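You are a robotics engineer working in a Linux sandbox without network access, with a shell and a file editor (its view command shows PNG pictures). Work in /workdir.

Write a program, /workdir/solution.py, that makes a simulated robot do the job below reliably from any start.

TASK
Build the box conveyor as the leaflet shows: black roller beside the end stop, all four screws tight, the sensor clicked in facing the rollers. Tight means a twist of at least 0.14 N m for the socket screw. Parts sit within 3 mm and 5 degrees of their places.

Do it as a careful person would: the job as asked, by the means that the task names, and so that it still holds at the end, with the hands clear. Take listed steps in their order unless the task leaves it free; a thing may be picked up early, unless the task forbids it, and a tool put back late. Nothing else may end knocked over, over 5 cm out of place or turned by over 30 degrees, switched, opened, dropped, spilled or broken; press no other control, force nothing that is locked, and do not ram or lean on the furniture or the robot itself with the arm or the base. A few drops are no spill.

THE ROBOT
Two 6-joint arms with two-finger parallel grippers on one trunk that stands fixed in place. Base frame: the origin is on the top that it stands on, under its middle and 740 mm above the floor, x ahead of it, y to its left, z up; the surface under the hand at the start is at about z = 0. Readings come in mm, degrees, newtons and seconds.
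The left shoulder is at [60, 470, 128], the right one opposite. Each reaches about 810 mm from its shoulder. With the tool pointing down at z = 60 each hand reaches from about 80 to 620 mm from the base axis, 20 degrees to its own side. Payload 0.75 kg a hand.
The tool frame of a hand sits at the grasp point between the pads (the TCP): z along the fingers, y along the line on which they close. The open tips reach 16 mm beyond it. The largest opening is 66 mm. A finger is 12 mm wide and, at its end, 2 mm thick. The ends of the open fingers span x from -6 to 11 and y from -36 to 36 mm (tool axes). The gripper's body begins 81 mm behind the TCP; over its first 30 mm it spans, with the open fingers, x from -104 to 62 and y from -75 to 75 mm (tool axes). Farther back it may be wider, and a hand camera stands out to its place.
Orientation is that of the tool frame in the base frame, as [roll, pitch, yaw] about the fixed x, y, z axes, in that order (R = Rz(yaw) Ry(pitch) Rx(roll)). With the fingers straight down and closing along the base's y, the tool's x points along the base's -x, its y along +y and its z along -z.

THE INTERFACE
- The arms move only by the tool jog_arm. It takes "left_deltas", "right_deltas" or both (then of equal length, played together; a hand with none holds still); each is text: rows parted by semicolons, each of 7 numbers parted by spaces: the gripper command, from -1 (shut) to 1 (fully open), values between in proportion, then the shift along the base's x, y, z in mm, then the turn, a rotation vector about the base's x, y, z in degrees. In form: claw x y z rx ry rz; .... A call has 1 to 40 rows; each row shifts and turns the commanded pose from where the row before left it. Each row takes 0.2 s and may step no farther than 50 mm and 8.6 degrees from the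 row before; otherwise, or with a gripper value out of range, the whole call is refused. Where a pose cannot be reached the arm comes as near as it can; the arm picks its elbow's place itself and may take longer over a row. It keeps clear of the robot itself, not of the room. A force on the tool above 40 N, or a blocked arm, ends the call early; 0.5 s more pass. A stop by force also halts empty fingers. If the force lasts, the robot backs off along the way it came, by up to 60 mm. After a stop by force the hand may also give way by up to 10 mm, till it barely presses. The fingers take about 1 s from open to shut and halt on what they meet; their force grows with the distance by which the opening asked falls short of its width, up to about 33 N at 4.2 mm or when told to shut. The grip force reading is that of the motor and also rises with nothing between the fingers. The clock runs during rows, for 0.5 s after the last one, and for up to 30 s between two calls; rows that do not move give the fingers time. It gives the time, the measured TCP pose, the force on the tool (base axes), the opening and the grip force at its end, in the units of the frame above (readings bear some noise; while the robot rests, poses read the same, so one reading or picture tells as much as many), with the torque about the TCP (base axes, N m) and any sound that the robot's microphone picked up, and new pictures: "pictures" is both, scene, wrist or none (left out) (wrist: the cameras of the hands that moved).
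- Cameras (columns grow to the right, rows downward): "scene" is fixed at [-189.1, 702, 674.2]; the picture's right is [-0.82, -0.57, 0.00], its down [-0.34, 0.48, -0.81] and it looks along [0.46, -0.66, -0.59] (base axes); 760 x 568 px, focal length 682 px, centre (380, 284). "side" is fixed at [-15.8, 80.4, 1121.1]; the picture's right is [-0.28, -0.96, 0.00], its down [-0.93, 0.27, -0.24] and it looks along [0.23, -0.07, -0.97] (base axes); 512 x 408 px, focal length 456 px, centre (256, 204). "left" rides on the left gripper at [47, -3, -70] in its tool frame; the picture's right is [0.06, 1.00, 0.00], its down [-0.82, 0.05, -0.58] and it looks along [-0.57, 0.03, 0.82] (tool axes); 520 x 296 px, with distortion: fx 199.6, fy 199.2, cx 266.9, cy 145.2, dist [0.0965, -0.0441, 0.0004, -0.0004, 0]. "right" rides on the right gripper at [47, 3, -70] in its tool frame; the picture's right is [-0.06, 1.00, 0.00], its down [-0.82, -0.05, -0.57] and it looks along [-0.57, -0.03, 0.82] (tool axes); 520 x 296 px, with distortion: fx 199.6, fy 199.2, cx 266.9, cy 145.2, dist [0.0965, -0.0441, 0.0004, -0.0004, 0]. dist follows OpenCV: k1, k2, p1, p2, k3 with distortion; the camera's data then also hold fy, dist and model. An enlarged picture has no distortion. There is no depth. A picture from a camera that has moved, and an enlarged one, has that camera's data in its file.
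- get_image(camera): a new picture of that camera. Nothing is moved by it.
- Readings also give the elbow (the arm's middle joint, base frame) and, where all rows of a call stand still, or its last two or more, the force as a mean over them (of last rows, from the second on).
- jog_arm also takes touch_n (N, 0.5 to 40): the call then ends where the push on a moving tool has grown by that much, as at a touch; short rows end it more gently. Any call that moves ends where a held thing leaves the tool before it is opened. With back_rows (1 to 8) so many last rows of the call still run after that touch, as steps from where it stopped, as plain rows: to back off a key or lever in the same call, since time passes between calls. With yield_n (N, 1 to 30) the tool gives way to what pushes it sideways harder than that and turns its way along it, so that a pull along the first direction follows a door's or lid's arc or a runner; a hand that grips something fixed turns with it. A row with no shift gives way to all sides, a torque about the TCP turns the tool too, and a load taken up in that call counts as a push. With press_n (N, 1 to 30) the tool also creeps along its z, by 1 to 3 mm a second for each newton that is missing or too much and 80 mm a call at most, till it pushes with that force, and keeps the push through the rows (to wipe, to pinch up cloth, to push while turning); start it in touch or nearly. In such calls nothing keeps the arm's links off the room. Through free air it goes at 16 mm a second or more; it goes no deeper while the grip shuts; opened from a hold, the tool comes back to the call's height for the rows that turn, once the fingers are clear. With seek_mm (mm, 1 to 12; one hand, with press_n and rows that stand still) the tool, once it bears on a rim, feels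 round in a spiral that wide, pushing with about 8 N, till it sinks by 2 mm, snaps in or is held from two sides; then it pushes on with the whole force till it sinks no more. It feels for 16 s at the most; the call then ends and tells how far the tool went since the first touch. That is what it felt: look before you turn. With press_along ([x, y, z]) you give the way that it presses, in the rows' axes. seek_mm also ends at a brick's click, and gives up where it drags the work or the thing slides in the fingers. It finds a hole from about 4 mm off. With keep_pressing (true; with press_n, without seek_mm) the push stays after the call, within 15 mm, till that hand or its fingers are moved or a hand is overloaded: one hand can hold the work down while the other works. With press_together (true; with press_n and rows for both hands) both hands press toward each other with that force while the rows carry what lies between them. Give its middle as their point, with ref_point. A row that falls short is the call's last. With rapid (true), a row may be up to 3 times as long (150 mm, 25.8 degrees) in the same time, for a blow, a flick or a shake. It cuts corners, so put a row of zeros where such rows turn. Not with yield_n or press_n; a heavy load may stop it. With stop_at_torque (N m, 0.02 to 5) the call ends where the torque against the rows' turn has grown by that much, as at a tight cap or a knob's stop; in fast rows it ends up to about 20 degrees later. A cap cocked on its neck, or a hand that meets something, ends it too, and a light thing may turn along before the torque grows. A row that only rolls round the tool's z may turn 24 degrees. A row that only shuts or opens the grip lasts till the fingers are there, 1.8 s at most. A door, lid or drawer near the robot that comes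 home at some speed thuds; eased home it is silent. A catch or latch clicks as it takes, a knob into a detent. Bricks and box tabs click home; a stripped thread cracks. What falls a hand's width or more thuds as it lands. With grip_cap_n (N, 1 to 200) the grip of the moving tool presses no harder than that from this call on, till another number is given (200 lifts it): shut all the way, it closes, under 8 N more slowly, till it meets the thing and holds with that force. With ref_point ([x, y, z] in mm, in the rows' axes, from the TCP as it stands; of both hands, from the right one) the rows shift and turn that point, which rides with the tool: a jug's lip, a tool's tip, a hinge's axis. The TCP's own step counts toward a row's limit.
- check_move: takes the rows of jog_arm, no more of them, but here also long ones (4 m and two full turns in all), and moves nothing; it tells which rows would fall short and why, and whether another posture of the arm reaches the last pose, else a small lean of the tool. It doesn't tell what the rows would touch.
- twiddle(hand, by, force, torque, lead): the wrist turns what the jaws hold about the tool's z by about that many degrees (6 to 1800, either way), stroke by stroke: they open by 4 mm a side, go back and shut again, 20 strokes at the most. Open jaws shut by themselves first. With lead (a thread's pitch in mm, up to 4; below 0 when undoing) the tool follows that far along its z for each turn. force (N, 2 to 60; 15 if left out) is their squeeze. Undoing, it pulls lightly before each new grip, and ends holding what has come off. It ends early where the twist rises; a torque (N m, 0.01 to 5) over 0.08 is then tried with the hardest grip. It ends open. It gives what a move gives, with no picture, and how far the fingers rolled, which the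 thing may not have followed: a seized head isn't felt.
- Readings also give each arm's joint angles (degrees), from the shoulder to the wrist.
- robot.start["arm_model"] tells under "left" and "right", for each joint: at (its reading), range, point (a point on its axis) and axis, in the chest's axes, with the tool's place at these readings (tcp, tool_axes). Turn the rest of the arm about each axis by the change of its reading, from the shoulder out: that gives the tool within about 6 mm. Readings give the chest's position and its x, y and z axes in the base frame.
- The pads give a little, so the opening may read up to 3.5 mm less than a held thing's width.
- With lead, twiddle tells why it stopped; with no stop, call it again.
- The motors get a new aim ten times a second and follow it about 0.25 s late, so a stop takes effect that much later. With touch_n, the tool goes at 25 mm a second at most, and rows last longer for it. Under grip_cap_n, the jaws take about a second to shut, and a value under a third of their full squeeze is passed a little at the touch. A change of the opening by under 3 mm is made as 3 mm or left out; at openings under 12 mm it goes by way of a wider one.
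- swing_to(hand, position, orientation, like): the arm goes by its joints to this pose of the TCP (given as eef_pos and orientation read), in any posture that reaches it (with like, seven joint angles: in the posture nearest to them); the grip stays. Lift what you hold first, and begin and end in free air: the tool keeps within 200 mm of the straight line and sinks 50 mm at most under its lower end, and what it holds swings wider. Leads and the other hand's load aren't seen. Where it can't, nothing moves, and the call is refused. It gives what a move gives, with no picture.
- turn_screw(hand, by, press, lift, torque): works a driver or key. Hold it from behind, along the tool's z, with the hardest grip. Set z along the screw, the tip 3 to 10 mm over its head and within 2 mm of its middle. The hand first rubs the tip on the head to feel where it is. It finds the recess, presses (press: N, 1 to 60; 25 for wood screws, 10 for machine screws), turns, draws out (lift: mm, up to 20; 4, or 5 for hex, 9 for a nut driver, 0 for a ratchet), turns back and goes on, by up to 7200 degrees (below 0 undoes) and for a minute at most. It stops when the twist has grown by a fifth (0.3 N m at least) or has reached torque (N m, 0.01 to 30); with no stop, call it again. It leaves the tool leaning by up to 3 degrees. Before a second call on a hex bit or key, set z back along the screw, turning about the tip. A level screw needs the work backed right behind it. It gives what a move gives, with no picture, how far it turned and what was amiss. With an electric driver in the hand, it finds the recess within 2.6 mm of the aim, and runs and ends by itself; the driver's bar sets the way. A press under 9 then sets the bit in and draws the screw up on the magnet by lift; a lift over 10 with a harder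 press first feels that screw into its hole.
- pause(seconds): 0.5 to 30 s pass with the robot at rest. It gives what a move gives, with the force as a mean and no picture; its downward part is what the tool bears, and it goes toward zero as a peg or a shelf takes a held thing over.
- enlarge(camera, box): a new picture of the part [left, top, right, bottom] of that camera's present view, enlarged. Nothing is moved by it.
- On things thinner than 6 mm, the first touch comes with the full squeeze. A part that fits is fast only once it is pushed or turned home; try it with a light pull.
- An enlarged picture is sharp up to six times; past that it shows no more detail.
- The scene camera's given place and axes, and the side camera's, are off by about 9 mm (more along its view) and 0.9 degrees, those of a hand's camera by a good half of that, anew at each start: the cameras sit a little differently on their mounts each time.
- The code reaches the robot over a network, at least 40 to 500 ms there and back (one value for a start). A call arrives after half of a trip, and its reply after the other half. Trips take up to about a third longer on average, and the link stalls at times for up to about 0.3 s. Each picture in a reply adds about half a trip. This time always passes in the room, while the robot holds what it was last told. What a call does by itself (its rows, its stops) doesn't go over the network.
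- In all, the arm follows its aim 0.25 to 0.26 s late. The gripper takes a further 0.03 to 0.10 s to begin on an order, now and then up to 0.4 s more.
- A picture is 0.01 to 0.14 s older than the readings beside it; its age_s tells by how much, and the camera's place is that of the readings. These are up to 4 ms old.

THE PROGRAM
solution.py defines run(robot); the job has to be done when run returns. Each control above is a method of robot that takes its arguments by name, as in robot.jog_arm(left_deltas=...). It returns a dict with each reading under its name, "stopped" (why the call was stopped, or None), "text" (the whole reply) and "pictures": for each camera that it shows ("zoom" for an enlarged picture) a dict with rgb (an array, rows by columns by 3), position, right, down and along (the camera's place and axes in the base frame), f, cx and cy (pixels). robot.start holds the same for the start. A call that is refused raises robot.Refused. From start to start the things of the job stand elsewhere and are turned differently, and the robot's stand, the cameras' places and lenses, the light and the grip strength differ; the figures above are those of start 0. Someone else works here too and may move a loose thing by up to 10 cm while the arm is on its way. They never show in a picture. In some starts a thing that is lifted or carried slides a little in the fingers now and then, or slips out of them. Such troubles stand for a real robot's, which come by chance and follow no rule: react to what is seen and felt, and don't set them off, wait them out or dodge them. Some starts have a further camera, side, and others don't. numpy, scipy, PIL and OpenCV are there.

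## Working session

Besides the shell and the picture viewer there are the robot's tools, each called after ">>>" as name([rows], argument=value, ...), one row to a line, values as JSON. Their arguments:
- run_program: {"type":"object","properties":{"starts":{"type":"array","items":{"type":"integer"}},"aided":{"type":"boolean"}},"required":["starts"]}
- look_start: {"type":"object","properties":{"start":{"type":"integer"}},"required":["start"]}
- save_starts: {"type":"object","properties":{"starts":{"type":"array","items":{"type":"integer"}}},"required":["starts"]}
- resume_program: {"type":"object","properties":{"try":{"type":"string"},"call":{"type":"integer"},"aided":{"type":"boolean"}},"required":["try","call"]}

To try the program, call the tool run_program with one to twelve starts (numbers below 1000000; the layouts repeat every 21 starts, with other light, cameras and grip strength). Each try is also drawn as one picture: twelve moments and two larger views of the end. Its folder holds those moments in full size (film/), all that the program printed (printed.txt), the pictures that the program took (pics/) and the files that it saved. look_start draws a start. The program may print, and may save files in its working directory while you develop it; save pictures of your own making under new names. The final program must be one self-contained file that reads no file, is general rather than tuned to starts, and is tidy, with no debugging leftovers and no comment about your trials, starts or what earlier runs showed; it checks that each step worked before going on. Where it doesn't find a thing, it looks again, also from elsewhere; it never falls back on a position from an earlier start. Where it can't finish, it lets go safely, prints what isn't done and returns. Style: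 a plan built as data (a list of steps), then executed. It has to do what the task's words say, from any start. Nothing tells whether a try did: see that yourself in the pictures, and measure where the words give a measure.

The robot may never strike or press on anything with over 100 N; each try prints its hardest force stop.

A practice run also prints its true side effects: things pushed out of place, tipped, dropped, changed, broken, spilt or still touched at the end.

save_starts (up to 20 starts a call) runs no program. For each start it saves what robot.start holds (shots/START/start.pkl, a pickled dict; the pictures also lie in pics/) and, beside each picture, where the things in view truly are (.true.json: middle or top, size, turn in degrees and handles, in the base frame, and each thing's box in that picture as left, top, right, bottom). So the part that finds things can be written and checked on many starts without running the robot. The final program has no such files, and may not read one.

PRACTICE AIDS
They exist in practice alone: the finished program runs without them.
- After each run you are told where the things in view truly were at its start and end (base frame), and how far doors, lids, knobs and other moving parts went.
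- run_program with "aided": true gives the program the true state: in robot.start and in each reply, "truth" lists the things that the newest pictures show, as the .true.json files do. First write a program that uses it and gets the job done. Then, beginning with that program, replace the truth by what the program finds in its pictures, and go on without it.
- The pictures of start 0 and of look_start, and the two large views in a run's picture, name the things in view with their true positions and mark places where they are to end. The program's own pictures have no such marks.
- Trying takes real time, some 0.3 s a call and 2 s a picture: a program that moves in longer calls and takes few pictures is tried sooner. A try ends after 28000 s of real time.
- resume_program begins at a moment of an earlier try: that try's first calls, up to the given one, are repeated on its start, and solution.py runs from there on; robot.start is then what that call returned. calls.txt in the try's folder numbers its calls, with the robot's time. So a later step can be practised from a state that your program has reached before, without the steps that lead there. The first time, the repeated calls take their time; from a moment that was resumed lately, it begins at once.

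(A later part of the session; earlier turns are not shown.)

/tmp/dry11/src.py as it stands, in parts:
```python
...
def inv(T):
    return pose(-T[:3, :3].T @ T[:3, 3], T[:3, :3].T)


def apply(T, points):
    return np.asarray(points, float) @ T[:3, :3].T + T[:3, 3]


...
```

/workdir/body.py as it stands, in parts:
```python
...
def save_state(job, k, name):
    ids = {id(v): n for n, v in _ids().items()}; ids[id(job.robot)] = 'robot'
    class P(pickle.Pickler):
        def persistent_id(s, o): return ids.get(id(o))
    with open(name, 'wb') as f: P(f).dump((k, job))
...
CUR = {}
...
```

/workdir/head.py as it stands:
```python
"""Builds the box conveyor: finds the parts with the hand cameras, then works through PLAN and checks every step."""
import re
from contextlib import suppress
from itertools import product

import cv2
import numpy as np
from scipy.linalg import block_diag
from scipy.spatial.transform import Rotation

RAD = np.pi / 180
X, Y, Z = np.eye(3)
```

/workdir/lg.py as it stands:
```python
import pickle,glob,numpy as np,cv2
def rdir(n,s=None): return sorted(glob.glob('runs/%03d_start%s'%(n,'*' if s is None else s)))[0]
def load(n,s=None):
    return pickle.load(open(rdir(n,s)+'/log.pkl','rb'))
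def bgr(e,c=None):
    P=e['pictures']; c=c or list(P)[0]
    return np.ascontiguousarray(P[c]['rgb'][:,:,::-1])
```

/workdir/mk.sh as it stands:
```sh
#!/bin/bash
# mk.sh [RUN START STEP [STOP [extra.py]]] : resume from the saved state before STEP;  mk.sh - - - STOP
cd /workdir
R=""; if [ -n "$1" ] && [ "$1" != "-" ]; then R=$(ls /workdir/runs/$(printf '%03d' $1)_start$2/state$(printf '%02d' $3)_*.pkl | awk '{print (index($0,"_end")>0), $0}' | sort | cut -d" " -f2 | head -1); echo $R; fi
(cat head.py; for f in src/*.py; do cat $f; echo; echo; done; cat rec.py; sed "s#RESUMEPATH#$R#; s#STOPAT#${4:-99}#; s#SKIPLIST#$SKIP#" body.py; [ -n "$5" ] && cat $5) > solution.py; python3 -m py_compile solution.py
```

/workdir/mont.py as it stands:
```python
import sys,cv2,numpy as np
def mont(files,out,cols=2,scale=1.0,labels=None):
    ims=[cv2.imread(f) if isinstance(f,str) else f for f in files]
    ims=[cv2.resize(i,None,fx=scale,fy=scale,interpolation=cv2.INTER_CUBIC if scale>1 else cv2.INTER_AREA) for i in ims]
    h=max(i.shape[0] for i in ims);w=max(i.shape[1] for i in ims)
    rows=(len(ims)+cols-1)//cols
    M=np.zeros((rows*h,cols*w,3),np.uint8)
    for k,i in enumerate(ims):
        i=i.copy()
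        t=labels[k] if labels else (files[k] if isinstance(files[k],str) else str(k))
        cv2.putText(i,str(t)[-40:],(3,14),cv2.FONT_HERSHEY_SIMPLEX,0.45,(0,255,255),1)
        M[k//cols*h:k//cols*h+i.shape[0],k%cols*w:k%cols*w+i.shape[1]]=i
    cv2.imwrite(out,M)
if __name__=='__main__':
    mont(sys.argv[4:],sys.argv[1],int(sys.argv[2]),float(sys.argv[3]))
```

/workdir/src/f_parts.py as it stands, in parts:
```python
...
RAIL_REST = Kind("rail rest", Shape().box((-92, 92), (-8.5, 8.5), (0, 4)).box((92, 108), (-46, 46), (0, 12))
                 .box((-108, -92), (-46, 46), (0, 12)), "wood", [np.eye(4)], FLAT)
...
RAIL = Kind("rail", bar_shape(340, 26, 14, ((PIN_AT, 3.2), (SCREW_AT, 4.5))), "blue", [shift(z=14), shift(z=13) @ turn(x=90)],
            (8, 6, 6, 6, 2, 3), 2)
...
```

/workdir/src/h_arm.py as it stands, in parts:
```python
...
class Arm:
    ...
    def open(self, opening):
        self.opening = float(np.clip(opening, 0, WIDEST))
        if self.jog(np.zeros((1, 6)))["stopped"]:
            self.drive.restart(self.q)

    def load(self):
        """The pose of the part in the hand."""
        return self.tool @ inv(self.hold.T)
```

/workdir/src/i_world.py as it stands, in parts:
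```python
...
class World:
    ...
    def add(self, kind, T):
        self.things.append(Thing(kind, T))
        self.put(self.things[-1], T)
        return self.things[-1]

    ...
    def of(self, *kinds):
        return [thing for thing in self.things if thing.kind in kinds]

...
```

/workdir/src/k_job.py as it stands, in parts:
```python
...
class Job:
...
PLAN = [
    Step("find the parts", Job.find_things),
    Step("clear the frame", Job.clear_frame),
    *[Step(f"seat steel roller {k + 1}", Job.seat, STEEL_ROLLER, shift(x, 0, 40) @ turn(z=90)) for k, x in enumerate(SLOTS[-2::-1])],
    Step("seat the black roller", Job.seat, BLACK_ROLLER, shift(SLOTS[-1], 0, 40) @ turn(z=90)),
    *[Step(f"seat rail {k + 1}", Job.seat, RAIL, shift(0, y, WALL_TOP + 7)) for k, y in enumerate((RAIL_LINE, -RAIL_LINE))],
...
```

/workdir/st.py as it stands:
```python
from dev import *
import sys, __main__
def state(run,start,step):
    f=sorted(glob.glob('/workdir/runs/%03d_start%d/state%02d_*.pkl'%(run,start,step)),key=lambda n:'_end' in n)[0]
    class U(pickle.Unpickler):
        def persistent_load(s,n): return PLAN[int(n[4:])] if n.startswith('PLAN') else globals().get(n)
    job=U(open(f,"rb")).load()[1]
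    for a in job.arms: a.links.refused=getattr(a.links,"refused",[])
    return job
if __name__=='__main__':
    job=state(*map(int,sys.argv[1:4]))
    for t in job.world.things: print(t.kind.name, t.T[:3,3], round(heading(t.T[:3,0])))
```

View /workdir/o.png

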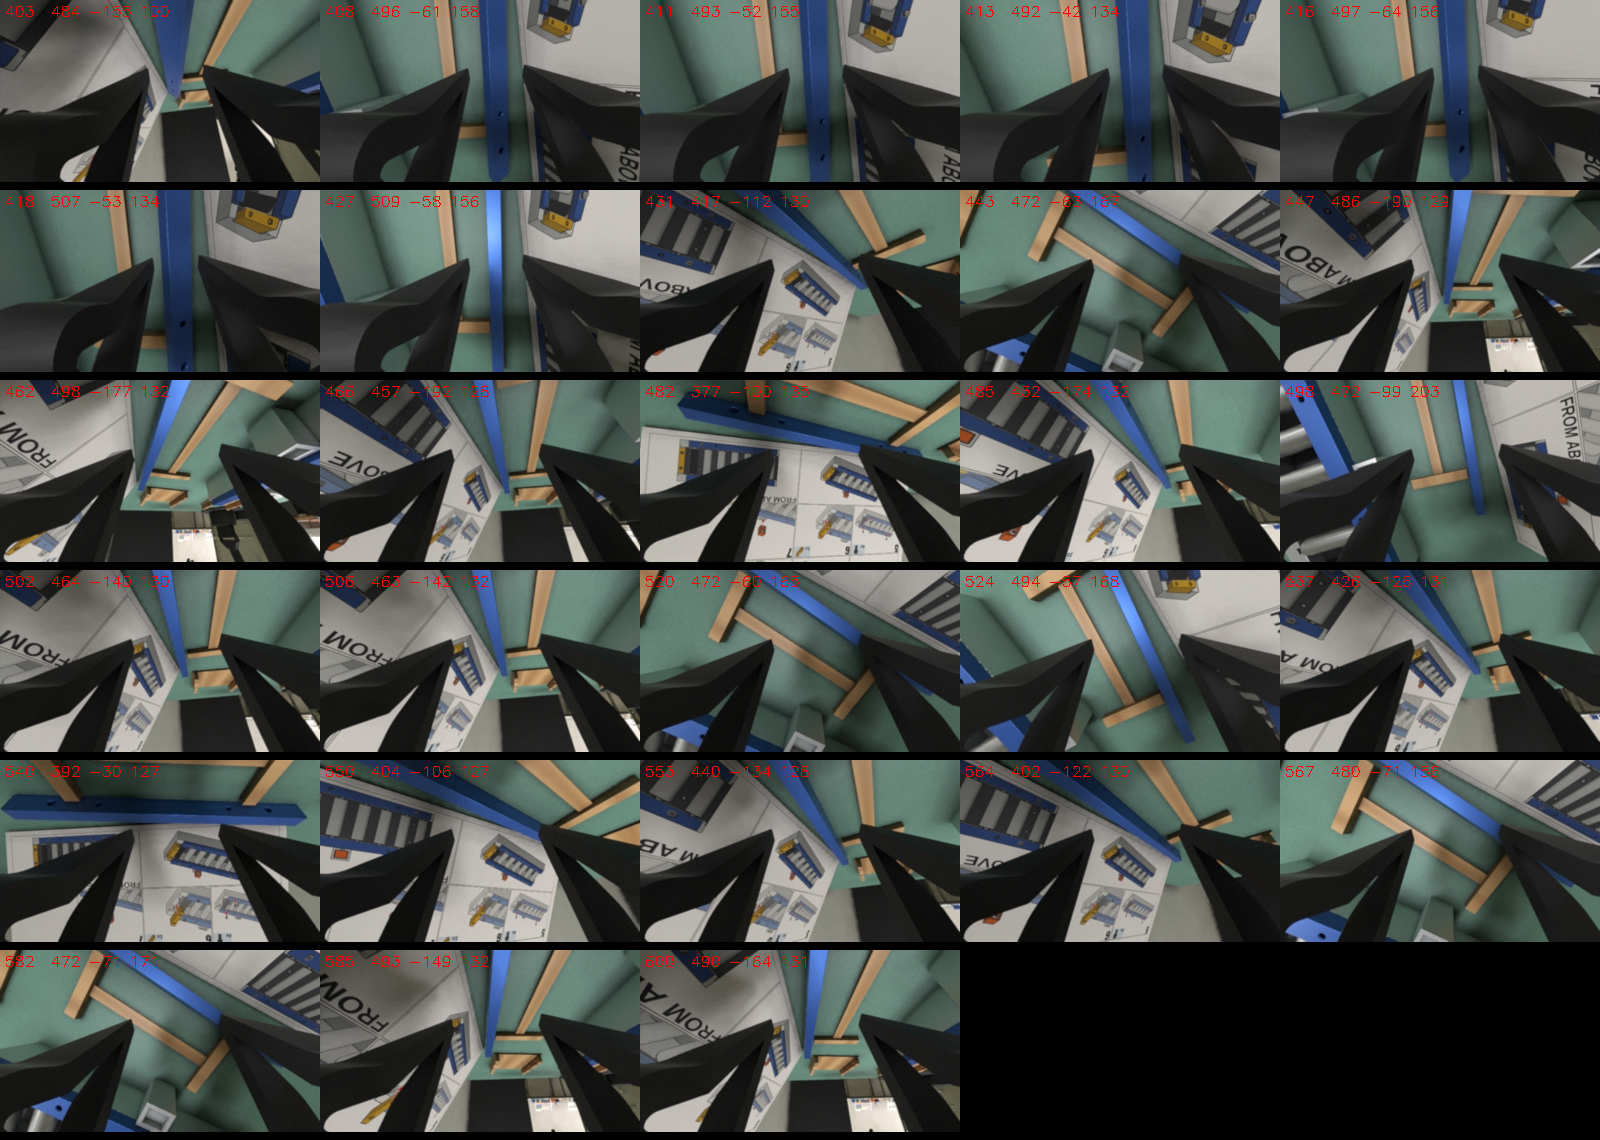

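```bash
cd /workdir && cat > x23.py <<'E'
_rec = Job.recover
def _recover(self):
    _rec(self); k = PLAN.index(CUR['step']); save_state(self, k, 'trouble%02d_%d.pkl' % (k, self.robot.n))
    CUR['n'] = CUR.get('n', 0) + (k >= 9)
    if CUR['n'] >= 4: raise RuntimeError('enough')
Job.recover = _recover
E
./mk.sh - - - 11 x23.py
```

```text
(no output)
```

>>> run_program(starts=[153], aided=true)

```text
start 153: the program ran to its end; ended at 517 s after 392 calls; force stops 0; side effects: none; picture: runs/055_start153/film.png
truly, at the start (base frame, mm): steel roller middle [220.0, 376.0, 17.0], turned 140.0 degrees; steel roller middle [179.0, 274.0, 22.0], turned -86.0 degrees; steel roller middle [182.0, 226.0, 22.0], turned -86.0 degrees; steel roller middle [186.0, 179.0, 22.0], turned -86.0 degrees; steel roller middle [446.0, 285.0, 22.0], turned -99.0 degrees; steel roller middle [439.0, 238.0, 22.0], turned -99.0 degrees; brake roller middle [432.0, 190.0, 22.0], turned -99.0 degrees; guide rail middle [407.0, -30.0, 19.0], turned -96.0 degrees; guide rail middle [466.0, -36.0, 19.0], turned -96.0 degrees; end stop middle [341.0, -329.0, 16.0], turned -78.0 degrees; socket screw middle [235.0, -338.0, 10.0], turned 76.0 degrees; socket screw middle [215.0, -441.0, 18.0], turned -80.0 degrees; socket screw middle [222.0, -478.0, 18.0], turned -80.0 degrees; box sensor middle [418.0, -455.0, 11.0], turned -21.0 degrees; rail rest middle [436.0, -33.0, 6.0], turned -96.0 degrees; roller rest middle [439.0, 238.0, 14.0], turned -99.0 degrees
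truly, at the end (base frame, mm): steel roller middle [254.0, -115.0, 40.0], turned -90.0 degrees; steel roller middle [252.0, -65.0, 40.0], turned 90.0 degrees; steel roller middle [252.0, -15.0, 40.0], turned -90.0 degrees; steel roller middle [254.0, -165.0, 40.0], turned -90.0 degrees; steel roller middle [252.0, 35.0, 40.0], turned -90.0 degrees; steel roller middle [252.0, 85.0, 40.0], turned 90.0 degrees; brake roller middle [254.0, -215.0, 40.0], turned -90.0 degrees; guide rail middle [322.0, -65.0, 57.0], turned -90.0 degrees; guide rail middle [184.0, -65.0, 57.0], turned -90.0 degrees; end stop middle [341.0, -329.0, 16.0], turned -78.0 degrees; box sensor middle [418.0, -455.0, 11.0], turned -21.0 degrees; rail rest middle [436.0, -33.0, 6.0], turned -96.0 degrees; roller rest middle [181.0, 250.0, 14.0], turned -86.0 degrees; roller rest middle [439.0, 238.0, 14.0], turned -99.0 degrees; screw holder middle [216.0, -443.0, 21.0], turned -80.0 degrees; hex driver middle [229.0, -520.0, 65.0], turned -80.0 degrees
87 0 64 57 37 28 30 32 83 41 53
```

```bash
cd /workdir; sed -n '/STEP 9/,$p' runs/055_start153/notes.txt | cut -c1-220; ls runs/055_start153/*.pkl
```

```text
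320 422s STEP 9 seat rail 1
320 422s  plan left rail 414.2 -31.9 18.9 cost 7 tilt 29 hold 9 0 19 0 156 0 open 41 spot False
321 423s    open l 41 gap 42.6
322 427s    move r tool 301.0 -407.8 226.2 miss 0.9 2.1 1.2 F 1 2 -10 
323 432s    move l tool 400.9 1.1 75.3 miss -0.7 -3.0 3.5 F -12 15 -0 
324 432s   confirm True rail 413.5 -31.1 21.1 err 6.5 -1.1 2.1 fits rai:0.87/175/1.0
325 434s    move l tool 411.0 -5.2 57.0 miss -0.1 -0.3 1.9 F -14 14 -2 
326 434s   confirm True rail 413.2 -31.3 20.5 err 6.2 -1.3 1.5 fits rai:0.88/178/1.0
326 434s  plan left rail 413.2 -31.3 20.5 cost 5 tilt 26 hold 9 0 19 0 156 0 open 41 spot False
327 435s    open l 41 gap 42.6
328 437s    move l tool 408.0 3.8 76.2 miss -1.1 -0.6 1.4 F 13 -18 -4 
329 437s   confirm True rail 413.2 -30.6 20.1 err 6.2 -0.6 1.1 fits rai:0.88/179/1.0
330 439s    move l tool 411.8 -6.8 55.3 miss 0.5 -2.1 1.0 F -12 14 -0 
331 439s   confirm True rail 413.3 -31.0 20.2 err 6.3 -1.0 1.2 fits rai:0.88/178/1.0
332 440s    move l tool 413.5 -11.2 44.5 miss 0.9 -0.1 3.2 F -11 13 2 
333 441s    move l tool 412.7 -10.3 39.8 miss 0.1 0.8 -1.4 F -0 0 3 
334 442s    move l tool 415.7 -14.2 34.1 miss 2.5 0.2 0.0 F -13 16 1 
335 443s    move l tool 414.9 -15.2 35.0 miss 1.7 -0.8 0.9 F 13 -16 -5 
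336 445s    open l 0 gap 26.1
337 446s    move l tool 412.0 -14.2 72.7 miss -1.4 0.8 -7.0 F 0 0 -12 
338 450s    move l seat -0.2 -0.5 27.2 ends -0.0 -0.1 -1.7 miss -0.5 0.1 -3.0 F 2 -3 3 
341 450s   measure True seat -0.2 -1.1 25.3 ends -0.0 -1.2 -0.5 hold 7.5 -0.2 21.2 -0.2 156.2 -1.6 err 5.3 -1.2 0.3 S 327.5 -66.4 q 46 56 -11 59 -147 rai:0.88/313/1.0 fra:0.86/171/1.0
342 452s    move l seat 0.5 -1.1 8.8 ends -0.0 0.3 -0.7 miss -1.1 -0.5 -3.6 F 3 -3 3 
345 452s   measure True seat 0.6 -1.2 9.2 ends -0.0 0.1 -0.9 hold 7.6 -0.1 21.3 -0.2 156.1 -2.1 err 5.3 -1.0 0.1 S 327.5 -66.4 q 47 58 -10 56 -147 rai:0.88/308/1.0 fra:0.84/168/1.0
346 454s    move l seat -0.7 -0.0 7.0 ends -0.0 0.4 -1.3 miss -0.0 0.6 -4.3 F 14 -24 -4 
347 455s    move l seat 0.7 0.7 10.8 ends -0.0 0.3 0.4 miss 0.6 -0.7 -0.7 F -1 0 -13 
348 456s    move l seat 0.2 0.4 11.2 ends -0.0 0.0 0.4 miss 0.4 -0.1 0.8 F -1 1 -12 
349 457s    move l seat -0.4 0.2 3.9 ends -0.0 -0.2 0.9 miss 0.1 0.4 2.5 F 5 -5 4 
350 458s    move l seat 0.3 0.0 0.0 ends -0.0 -0.5 1.2 miss -0.0 -0.2 3.9 F 2 -2 7 
353 458s   measure True seat 0.3 -0.2 0.3 ends -0.0 0.1 0.8 hold 7.8 0.1 21.0 -0.1 156.0 -1.4 err 5.3 -1.7 0.3 S 327.5 -66.4 q 47 60 -10 53 -146 rai:0.87/306/1.0 fra:0.84/129/1.0
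354 460s    open l 41 gap 40.5
355 462s    move l tool 325.8 -41.4 101.1 miss -0.2 0.5 8.4 F 11 -19 -2 
356 463s    move l tool 324.1 -31.6 125.5 miss -0.9 0.3 4.0 F 10 -20 -1 
357 463s   home True fra:0.82/193/1.0 rai:0.88/172/1.0 rai:0.87/173/0.9 rai:0.88/173/0.9 rai:0.88/172/0.9
357 463s STEP 10 seat rail 2
357 463s  plan right rail 474.9 -38.1 18.7 cost 9 tilt 25 hold 2 0 17 -0 -168 -0 open 41 spot False
358 464s    open r 41 gap 40.8
359 470s    move l tool 301.5 409.1 228.1 miss 1.5 -1.0 3.1 F 11 -5 5 
360 474s    move r tool 452.9 -45.4 76.6 miss 2.0 1.5 1.3 F -13 -16 -0 
361 474s   confirm True rail 474.4 -32.2 12.6 err 8.4 3.8 -6.4 fits rai:0.87/131/1.0
361 474s  plan right rail 474.4 -32.2 12.6 cost 7 tilt 17 hold 1 0 19 0 168 0 open 41 spot False
362 476s    open r 41 gap 40.8
363 482s    move r tool 462.4 -45.1 73.7 miss 1.8 1.4 0.2 F -18 -17 -3 
364 482s   confirm True rail 472.4 -38.0 15.9 err 6.4 -2.0 -3.1 fits rai:0.86/170/1.0
365 484s    move r tool 469.9 -47.5 55.3 miss 1.4 0.0 -1.0 F -21 -19 -3 
366 484s   confirm True rail 472.2 -37.6 16.7 err 6.2 -1.6 -2.3 fits rai:0.87/170/1.0
366 484s  plan right rail 472.2 -37.6 16.7 cost 7 tilt 24 hold -5 0 19 -0 -156 -0 open 41 spot False
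367 486s    open r 41 gap 40.8
368 494s    move r tool 466.3 -69.6 75.4 miss 1.2 -1.4 2.1 F 4 4 6 
369 494s   confirm True rail 471.8 -37.4 16.8 err 5.8 -1.4 -2.2 fits rai:0.87/112/1.0
370 496s    move r tool 467.5 -60.2 52.8 miss 0.5 -1.2 0.0 F -16 -14 1 
371 496s   confirm True rail 471.6 -37.0 16.8 err 5.6 -1.0 -2.2 fits rai:0.87/119/1.0
372 498s    move r tool 468.7 -50.9 39.1 miss 0.3 1.9 -0.6 F -16 -14 0 
373 498s    move r tool 469.9 -50.5 31.1 miss 0.5 -1.0 -1.3 F -6 -5 5 
374 500s    open r 0 gap 25.8
375 501s    move r tool 469.6 -50.3 70.8 miss -0.3 0.1 -4.9 F -1 -1 -14 
376 505s    move r seat 1.4 2.7 28.5 ends -0.0 0.9 0.6 miss 2.7 -1.2 -1.9 F 2 3 5 
378 505s   measure True seat 1.8 3.5 28.9 ends -0.0 -0.3 -0.1 hold -6.3 -0.2 18.5 0.5 -156.6 0.1 err 6.1 -2.6 -0.3 S 189.7 -66.8 q 13 104 16 43 -30 rai:0.82/241/1.0 fra:0.83/113/1.0
379 507s    move r seat 0.8 2.2 11.5 ends -0.0 -0.0 0.1 miss 2.2 -0.6 -0.9 F 2 2 5 
381 507s   measure True seat -1.1 2.4 12.1 ends -0.0 -0.1 0.5 hold -8.3 -0.3 18.4 0.7 -156.5 0.9 err 6.1 -0.7 -0.1 S 189.7 -66.8 q 15 106 17 40 -31 rai:0.83/318/1.0 fra:0.82/83/1.0
382 508s    move r seat -0.5 0.4 13.4 ends -0.0 0.4 -0.1 miss 0.4 0.5 1.8 F 7 16 -5 
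383 509s    move r seat 0.3 0.4 10.8 ends -0.0 -0.1 0.2 miss 0.4 -0.3 -0.8 F 1 3 5 
384 510s    move r seat 0.5 0.4 10.3 ends -0.0 -0.1 0.4 miss 0.4 -0.5 0.0 F 2 2 4 
385 511s    move r seat -1.0 0.1 3.6 ends -0.0 -0.6 -0.5 miss 0.0 0.9 2.1 F 3 4 4 
386 513s    move r seat -1.6 0.2 -0.3 ends -0.0 -0.3 -1.3 miss 0.1 1.4 3.5 F 2 0 15 
388 513s   measure True seat -1.0 0.4 -0.3 ends -0.0 -0.5 -0.3 hold -7.8 -0.6 18.2 0.8 -156.2 1.0 err 6.1 -0.8 -0.4 S 189.7 -66.8 q 16 108 16 36 -30 rai:0.83/301/1.0 fra:0.83/59/1.0
389 514s    open r 41 gap 40.8
390 515s    move r tool 187.6 -89.3 89.8 miss -1.4 0.1 1.9 F 2 5 -7 
391 516s    move r tool 187.4 -97.6 115.8 miss 0.1 0.7 5.3 F -1 -1 -10 
392 516s   home True fra:0.84/174/1.0 rai:0.86/111/1.0 rai:0.65/117/0.9 rai:0.87/111/1.0 rai:0.86/111/1.0
runs/055_start153/log.pkl
runs/055_start153/state01_46.pkl
runs/055_start153/state02_46.pkl
runs/055_start153/state03_79.pkl
runs/055_start153/state04_130.pkl
runs/055_start153/state05_162.pkl
runs/055_start153/state06_194.pkl
runs/055_start153/state07_226.pkl
runs/055_start153/state08_258.pkl
runs/055_start153/state09_320.pkl
runs/055_start153/state10_357.pkl
runs/055_start153/state11_392_end.pkl
```

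```bash
cd /workdir && cat ed.py dev.py; cat > q20.py <<'E'
from st import *
import re
seen=set()
for f in sorted(glob.glob('runs/0[3-5]*_start*/state01_*.pkl'))[::-1]:
    run,start=map(int,re.findall(r'(\d+)_start(\d+)',f)[0])
    if start in seen: continue
    seen.add(start)
    try: job=state(run,start,1)
    except Exception as e: print(run,start,'ERR',e); continue
    w=job.world; rests=w.of(RAIL_REST)
    tr=[]
    with open(f.rsplit('/',1)[0]+'/log.pkl','rb') as g:
        for _ in range(46):
            try: n,k,r=pickle.load(g)
            except EOFError: break
            tr+= [t for t in r.get('truth') or [] if t['name'] in('rail rest','guide rail')]
    def err(t,name):
        c=[x['centre'] for x in tr if x['name']==name and 'centre' in x]
        return np.array(min(c,key=lambda p:np.linalg.norm(p-t.T[:3,3]))) if c else np.full(3,np.nan)
    out=[]
    for rest in rests:
        out.append('rest err %s'%((rest.T[:3,3]-err(rest,'rail rest'))[:2].round()))
        for t in w.of(RAIL):
            x,y,z=apply(inv(rest.T)@t.T,RAIL.spine).T; over=np.abs(np.abs(x)-100)<10
            out.append('| y %s z %s true z %.0f exy %s'%(y[over].round(),z[over].round(),err(t,'guide rail')[2],(t.T[:3,3]-err(t,'guide rail'))[:2].round()))
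    print(run,start,start%21,*out)
E
timeout 250 python3 q20.py
```

```text
import re
def sub(path, old, new, count=1):
    p='/workdir/src/'+path if not path.startswith('/') else path
    s=open(p).read()
    assert s.count(old)>=1, ('missing', path, old[:70])
    assert count!=1 or s.count(old)==1, ('many', path, old[:70])
    open(p,'w').write(s.replace(old,new))
def func(path, name, new, indent=4):
    """replace a def/class block by name"""
    p='/workdir/src/'+path
    s=open(p).read(); pad=' '*indent
    m=re.search(r'^%s(def|class) %s\b.*\n((%s .*|)\n)*'%(pad,name,pad),s+'\n',re.M)
    assert m, name
    old=m.group(0).rstrip('\n')
    import textwrap
    new=textwrap.indent(textwrap.dedent(new),pad)
    open(p,'w').write(s.replace(old,new.strip('\n')))
import glob,pickle,numpy as np,cv2,time
np.set_printoptions(precision=2,suppress=True,linewidth=200)
exec(open('/workdir/head.py').read())
for _f in sorted(glob.glob('/workdir/src/*.py')): exec(compile(open(_f).read(),_f,'exec'))
from lg import *
from mont import mont
def undist(p):
    if 'dist' not in p: return p
    K=np.array([[p['f'],0,p['cx']-.5],[0,p['fy'],p['cy']-.5],[0,0,1]]); s=1.25
    K2=np.array([[p['f']*s,0,p['cx']*s-.5],[0,p['f']*s,p['cy']*s-.5],[0,0,1]])
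    m=cv2.initUndistortRectifyMap(K,np.array(p['dist']),None,K2,(650,370),cv2.CV_32FC1)
    q=dict(p); q['rgb']=cv2.remap(p['rgb'],m[0],m[1],cv2.INTER_CUBIC,borderMode=cv2.BORDER_REPLICATE); q.update(f=p['f']*s,cx=p['cx']*s,cy=p['cy']*s); del q['dist']
    q['blind']=(m[0]<1)|(m[0]>518)|(m[1]<1)|(m[1]>294)
    return q
def draw(view,items,scale=1.5,blockers=(),img=None):
    im=cv2.resize(np.clip(view.rgb[:,:,::-1],0,255).astype(np.uint8) if img is None else img,None,fx=scale,fy=scale,interpolation=cv2.INTER_CUBIC).copy()
    for k,(shape,T) in enumerate(items):
        m=Marks(view,shape,T,2,blockers,'plain',3.0)
        for p in m.pixels: 
            x,y=np.round((p+.5)*scale-.5).astype(int); im[max(y,0):y+1,max(x,0):x+1]=[(0,0,255),(0,255,255),(255,0,255),(0,255,0),(255,255,0)][k%5]
            if scale>=1.5: im[max(y,0):y+2,max(x,0):x+2]=im[y,x]
    return im
def tool(st,h): return pose(st[h+'_eef_pos'],Rotation.from_euler('xyz',st[h+'_orientation'],degrees=True).as_matrix())
55 153 6 rest err [ 7. -2.] | y [28. 29.] z [19. 19.] true z 19 exy [ 7. -2.] | y [-33. -32.] z [18. 19.] true z 19 exy [ 9. -2.]
53 578 11 rest err [-5. -3.] | y [73. 51. 49.] z [12. 20. 21.] true z 14 exy [-5. -2.] | y [-30. -29.] z [18. 18.] true z 19 exy [-5. -3.]
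53 557 11 rest err [-5. -3.] | y [73. 51. 49.] z [12. 19. 20.] true z 14 exy [-5. -2.] | y [-30. -29.] z [18. 18.] true z 19 exy [-6. -3.]
53 543 18 rest err [-0. -3.] | y [31. 31.] z [17. 17.] true z 19 exy [-1. -2.] | y [-37. -34.] z [17. 18.] true z 19 exy [ 5. -3.]
53 536 11 rest err [-4. -3.] | y [73. 51. 50.] z [12. 21. 22.] true z 14 exy [-5. -3.] | y [-31. -29.] z [17. 18.] true z 19 exy [-5. -4.]
53 522 18 rest err [-1. -2.] | y [30. 31.] z [18. 18.] true z 19 exy [-1. -2.] | y [-30. -29.] z [18. 18.] true z 19 exy [-1. -2.]
53 510 6 rest err [ 4. -0.] | y [28. 29.] z [17. 18.] true z 19 exy [5. 0.] | y [-34. -33.] z [17. 18.] true z 19 exy [ 8. -0.]
53 504 0 rest err [0. 5.] | y [-10.] z [22.] true z 17 exy [1. 5.] | y [148. 171. 173.] z [16. 14. 14.] true z 13 exy [-1.  4.]
53 503 20 rest err [nan nan] | y [28. 28.] z [17. 17.] true z 19 exy [-4.  1.] | y [-29. -30.] z [18. 18.] true z 19 exy [-7.  1.]
51 542 17 rest err [nan nan] | y [261. 292.] z [8. 8.] true z 7 exy [-5. -0.] | y [-29. -29.] z [18. 18.] true z 19 exy [-6. -3.]
51 535 10 rest err [nan nan] | y [29. 29.] z [18. 17.] true z 19 exy [1. 2.] | y [-30. -30.] z [18. 18.] true z 19 exy [-0.  1.]
51 527 2 rest err [ 4. -1.] | y [53. 51. 33.] z [17. 17. 18.] true z 19 exy [ 4. -2.] | y [-30. -29.] z [17. 17.] true z 19 exy [ 3. -2.]
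51 521 17 rest err [-3. -3.] | y [261. 292.] z [8. 8.] true z 7 exy [-4. -1.] | y [-34. -33.] z [18. 19.] true z 19 exy [ 0. -3.]
51 515 11 rest err [-6. -3.] | y [72. 50. 48.] z [12. 20. 20.] true z 14 exy [-5. -2.] | y [-31. -30.] z [16. 17.] true z 19 exy [-5. -4.]
51 514 10 rest err [0. 0.] | y [-30. -30.] z [18. 18.] true z 19 exy [-0.  0.] | y [30. 30.] z [18. 18.] true z 19 exy [0. 1.]
51 506 2 rest err [ 4. -2.] | y [53. 52. 33.] z [17. 17. 19.] true z 19 exy [ 4. -2.] | y [-29. -29.] z [17. 18.] true z 19 exy [ 4. -2.]
51 500 17 rest err [-3. -4.] | y [261. 292.] z [9. 9.] true z 7 exy [-4. -1.] | y [-29. -28.] z [18. 18.] true z 19 exy [-5. -4.]
48 95 11 rest err [-5. -3.] | y [73. 51. 49.] z [12. 20. 21.] true z 14 exy [-5. -2.] | y [-30. -29.] z [17. 18.] true z 19 exy [-5. -3.]
48 93 9 rest err [nan nan] | y [151. 117.] z [16. 15.] true z 16 exy [ 7. -1.] | y [-30. -13.] z [17. 17.] true z 19 exy [ 7. -3.]
48 92 8 rest err [-2.  8.] | y [29. 28.] z [18. 17.] true z 19 exy [-1.  8.] | y [-29. -31.] z [18. 18.] true z 19 exy [-2.  9.]
48 91 7 rest err [nan nan] | y [340. 304.] z [9. 9.] true z 7 exy [6. 2.] | y [-30. -28.] z [17. 18.] true z 19 exy [7. 5.]
48 90 6 rest err [ 5. -1.] | y [28. 29.] z [17. 18.] true z 19 exy [ 5. -1.] | y [-31. -31.] z [16. 17.] true z 19 exy [ 6. -1.]
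48 87 3 rest err [-5. -3.] | y [47. 78.] z [23. 12.] true z 15 exy [-5. -2.] | y [-30. -31.] z [16. 16.] true z 19 exy [-5. -3.]
48 86 2 rest err [ 4. -2.] | y [53. 52. 33.] z [18. 18. 19.] true z 19 exy [ 4. -2.] | y [-29. -29.] z [17. 18.] true z 19 exy [ 3. -2.]
48 85 1 rest err [nan nan] | y [29. 30.] z [17. 18.] true z 19 exy [-0. -4.] | y [-30. -30.] z [17. 17.] true z 19 exy [-0. -3.]
42 82 19 rest err [nan nan] | y [30. 29.] z [17. 16.] true z 19 exy [7. 4.] | y [-30. -31.] z [17. 17.] true z 19 exy [7. 4.]
42 80 17 rest err [nan nan] | y [260. 292.] z [9. 8.] true z 7 exy [-4. -1.] | y [-29. -28.] z [18. 18.] true z 19 exy [-5. -3.]
42 79 16 rest err [-2. -2.] | y [28. 29.] z [16. 17.] true z 19 exy [-1. -2.] | y [-31. -30.] z [16. 17.] true z 19 exy [-2. -1.]
42 76 13 rest err [-5.  7.] | y [29. 29.] z [18. 18.] true z 19 exy [-4.  6.] | y [-30. -29.] z [18. 17.] true z 19 exy [-5.  7.]
42 73 10 rest err [nan nan] | y [29. 29.] z [18. 18.] true z 19 exy [1. 1.] | y [-30. -30.] z [18. 18.] true z 19 exy [-0.  1.]
42 68 5 rest err [nan nan] | y [30. 30.] z [18. 18.] true z 19 exy [-1. -2.] | y [-30. -30.] z [18. 18.] true z 19 exy [-2. -3.]
42 67 4 rest err [nan nan] | y [29. 29.] z [17. 16.] true z 19 exy [4. 1.] | y [-21. -26.] z [16. 16.] true z 19 exy [4. 1.]
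42 63 0 rest err [0. 2.] | y [147. 170. 172.] z [15. 13. 13.] true z 13 exy [0. 2.] | y [-9.] z [21.] true z 17 exy [1. 3.]
40 59 17 rest err [-3. -4.] | y [260. 292.] z [8. 8.] true z 7 exy [-4. -1.] | y [-30. -30.] z [16. 17.] true z 19 exy [-4. -4.]
40 57 15 rest err [5. 1.] | y [29. 29.] z [18. 18.] true z 19 exy [5. 0.] | y [-31.] z [19.] true z 19 exy [4. 1.]
40 56 14 rest err [-4.  3.] | y [17. 39.] z [18. 18.] true z 19 exy [-5.  3.] | y [-30. -29.] z [18. 18.] true z 19 exy [-5.  4.]
40 53 11 rest err [-5. -3.] | y [73. 51. 49.] z [12. 20. 21.] true z 14 exy [-5. -2.] | y [-30. -29.] z [17. 18.] true z 19 exy [-5. -4.]
40 52 10 rest err [nan nan] | y [29. 28.] z [18. 18.] true z 19 exy [1. 1.] | y [-30. -30.] z [18. 18.] true z 19 exy [-1.  1.]
40 51 9 rest err [nan nan] | y [150. 117.] z [16. 14.] true z 16 exy [ 8. -2.] | y [-29. -12.] z [18. 18.] true z 19 exy [ 6. -3.]
40 45 3 rest err [-5. -4.] | y [46. 78.] z [22. 13.] true z 15 exy [-4. -3.] | y [-30. -31.] z [17. 17.] true z 19 exy [-5. -4.]
40 42 0 rest err [-0.  4.] | y [-9.] z [22.] true z 17 exy [1. 4.] | y [147. 170. 172.] z [15. 14. 14.] true z 13 exy [-1.  3.]
37 65 2 rest err [ 3. -1.] | y [53. 51. 33.] z [17. 17. 19.] true z 19 exy [ 4. -2.] | y [-29. -30.] z [17. 18.] true z 19 exy [ 3. -1.]
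37 39 18 rest err [-1. -2.] | y [30. 31.] z [18. 18.] true z 19 exy [-2. -1.] | y [-30. -29.] z [18. 18.] true z 19 exy [-2. -2.]
37 33 12 rest err [nan nan] | y [295.] z [9.] true z 7 exy [-0. -3.] | y [-29. -30.] z [18. 17.] true z 19 exy [ 1. -1.]
37 29 8 rest err [-2.  7.] | y [29. 28.] z [18. 17.] true z 19 exy [-1.  7.] | y [-29. -31.] z [18. 17.] true z 19 exy [-3.  8.]
37 28 7 rest err [nan nan] | y [340. 304.] z [9. 9.] true z 7 exy [6. 3.] | y [-30. -28.] z [17. 18.] true z 19 exy [7. 5.]
37 27 6 rest err [ 5. -1.] | y [28. 28.] z [17. 19.] true z 19 exy [ 6. -1.] | y [-33. -32.] z [16. 18.] true z 19 exy [ 7. -1.]
37 22 1 rest err [nan nan] | y [29. 29.] z [17. 18.] true z 19 exy [ 0. -4.] | y [-30. -30.] z [17. 18.] true z 19 exy [-0. -3.]
31 40 19 rest err [nan nan] | y [30. 29.] z [17. 17.] true z 19 exy [6. 3.] | y [-30. -31.] z [18. 17.] true z 19 exy [6. 4.]
31 38 17 rest err [-4. -3.] | y [260. 292.] z [8. 8.] true z 7 exy [-4. -0.] | y [-29. -29.] z [17. 18.] true z 19 exy [-5. -3.]
31 36 15 rest err [nan nan] | y [29. 29.] z [18. 18.] true z 19 exy [ 5. -0.] | y [-31.] z [19.] true z 19 exy [3. 1.]
31 34 13 rest err [-5.  8.] | y [-30. -30.] z [17. 16.] true z 19 exy [-5.  7.] | y [29. 28.] z [16. 15.] true z 19 exy [-4.  7.]
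31 32 11 rest err [-4. -3.] | y [73. 51. 49.] z [13. 20. 21.] true z 14 exy [-5. -2.] | y [-30. -29.] z [18. 18.] true z 19 exy [-5. -3.]
31 31 10 rest err [-0.  1.] | y [29. 29.] z [18. 17.] true z 19 exy [1. 2.] | y [-30. -30.] z [18. 18.] true z 19 exy [-1.  1.]
31 26 5 rest err [nan nan] | y [29. 30.] z [17. 18.] true z 19 exy [-1. -3.] | y [-30. -29.] z [18. 18.] true z 19 exy [-2. -4.]
31 2 2 rest err [ 4. -1.] | y [53. 51. 32.] z [17. 17. 19.] true z 19 exy [ 5. -1.] | y [-30. -30.] z [17. 18.] true z 19 exy [ 4. -1.]
30 19 19 rest err [7. 3.] | y [30. 29.] z [18. 17.] true z 19 exy [7. 3.] | y [-29. -31.] z [19. 17.] true z 19 exy [7. 4.]
30 16 16 rest err [-2. -1.] | y [29. 30.] z [17. 18.] true z 19 exy [-1. -1.] | y [-31. -30.] z [17. 18.] true z 19 exy [-2. -1.]
30 13 13 rest err [nan nan] | y [29. 28.] z [17. 17.] true z 19 exy [-4.  7.] | y [-30. -31.] z [17. 15.] true z 19 exy [-5.  9.]
30 0 0 rest err [1. 3.] | y [147. 170. 172.] z [14. 13. 13.] true z 13 exy [1. 3.] | y [-9.] z [21.] true z 17 exy [2. 4.]
```

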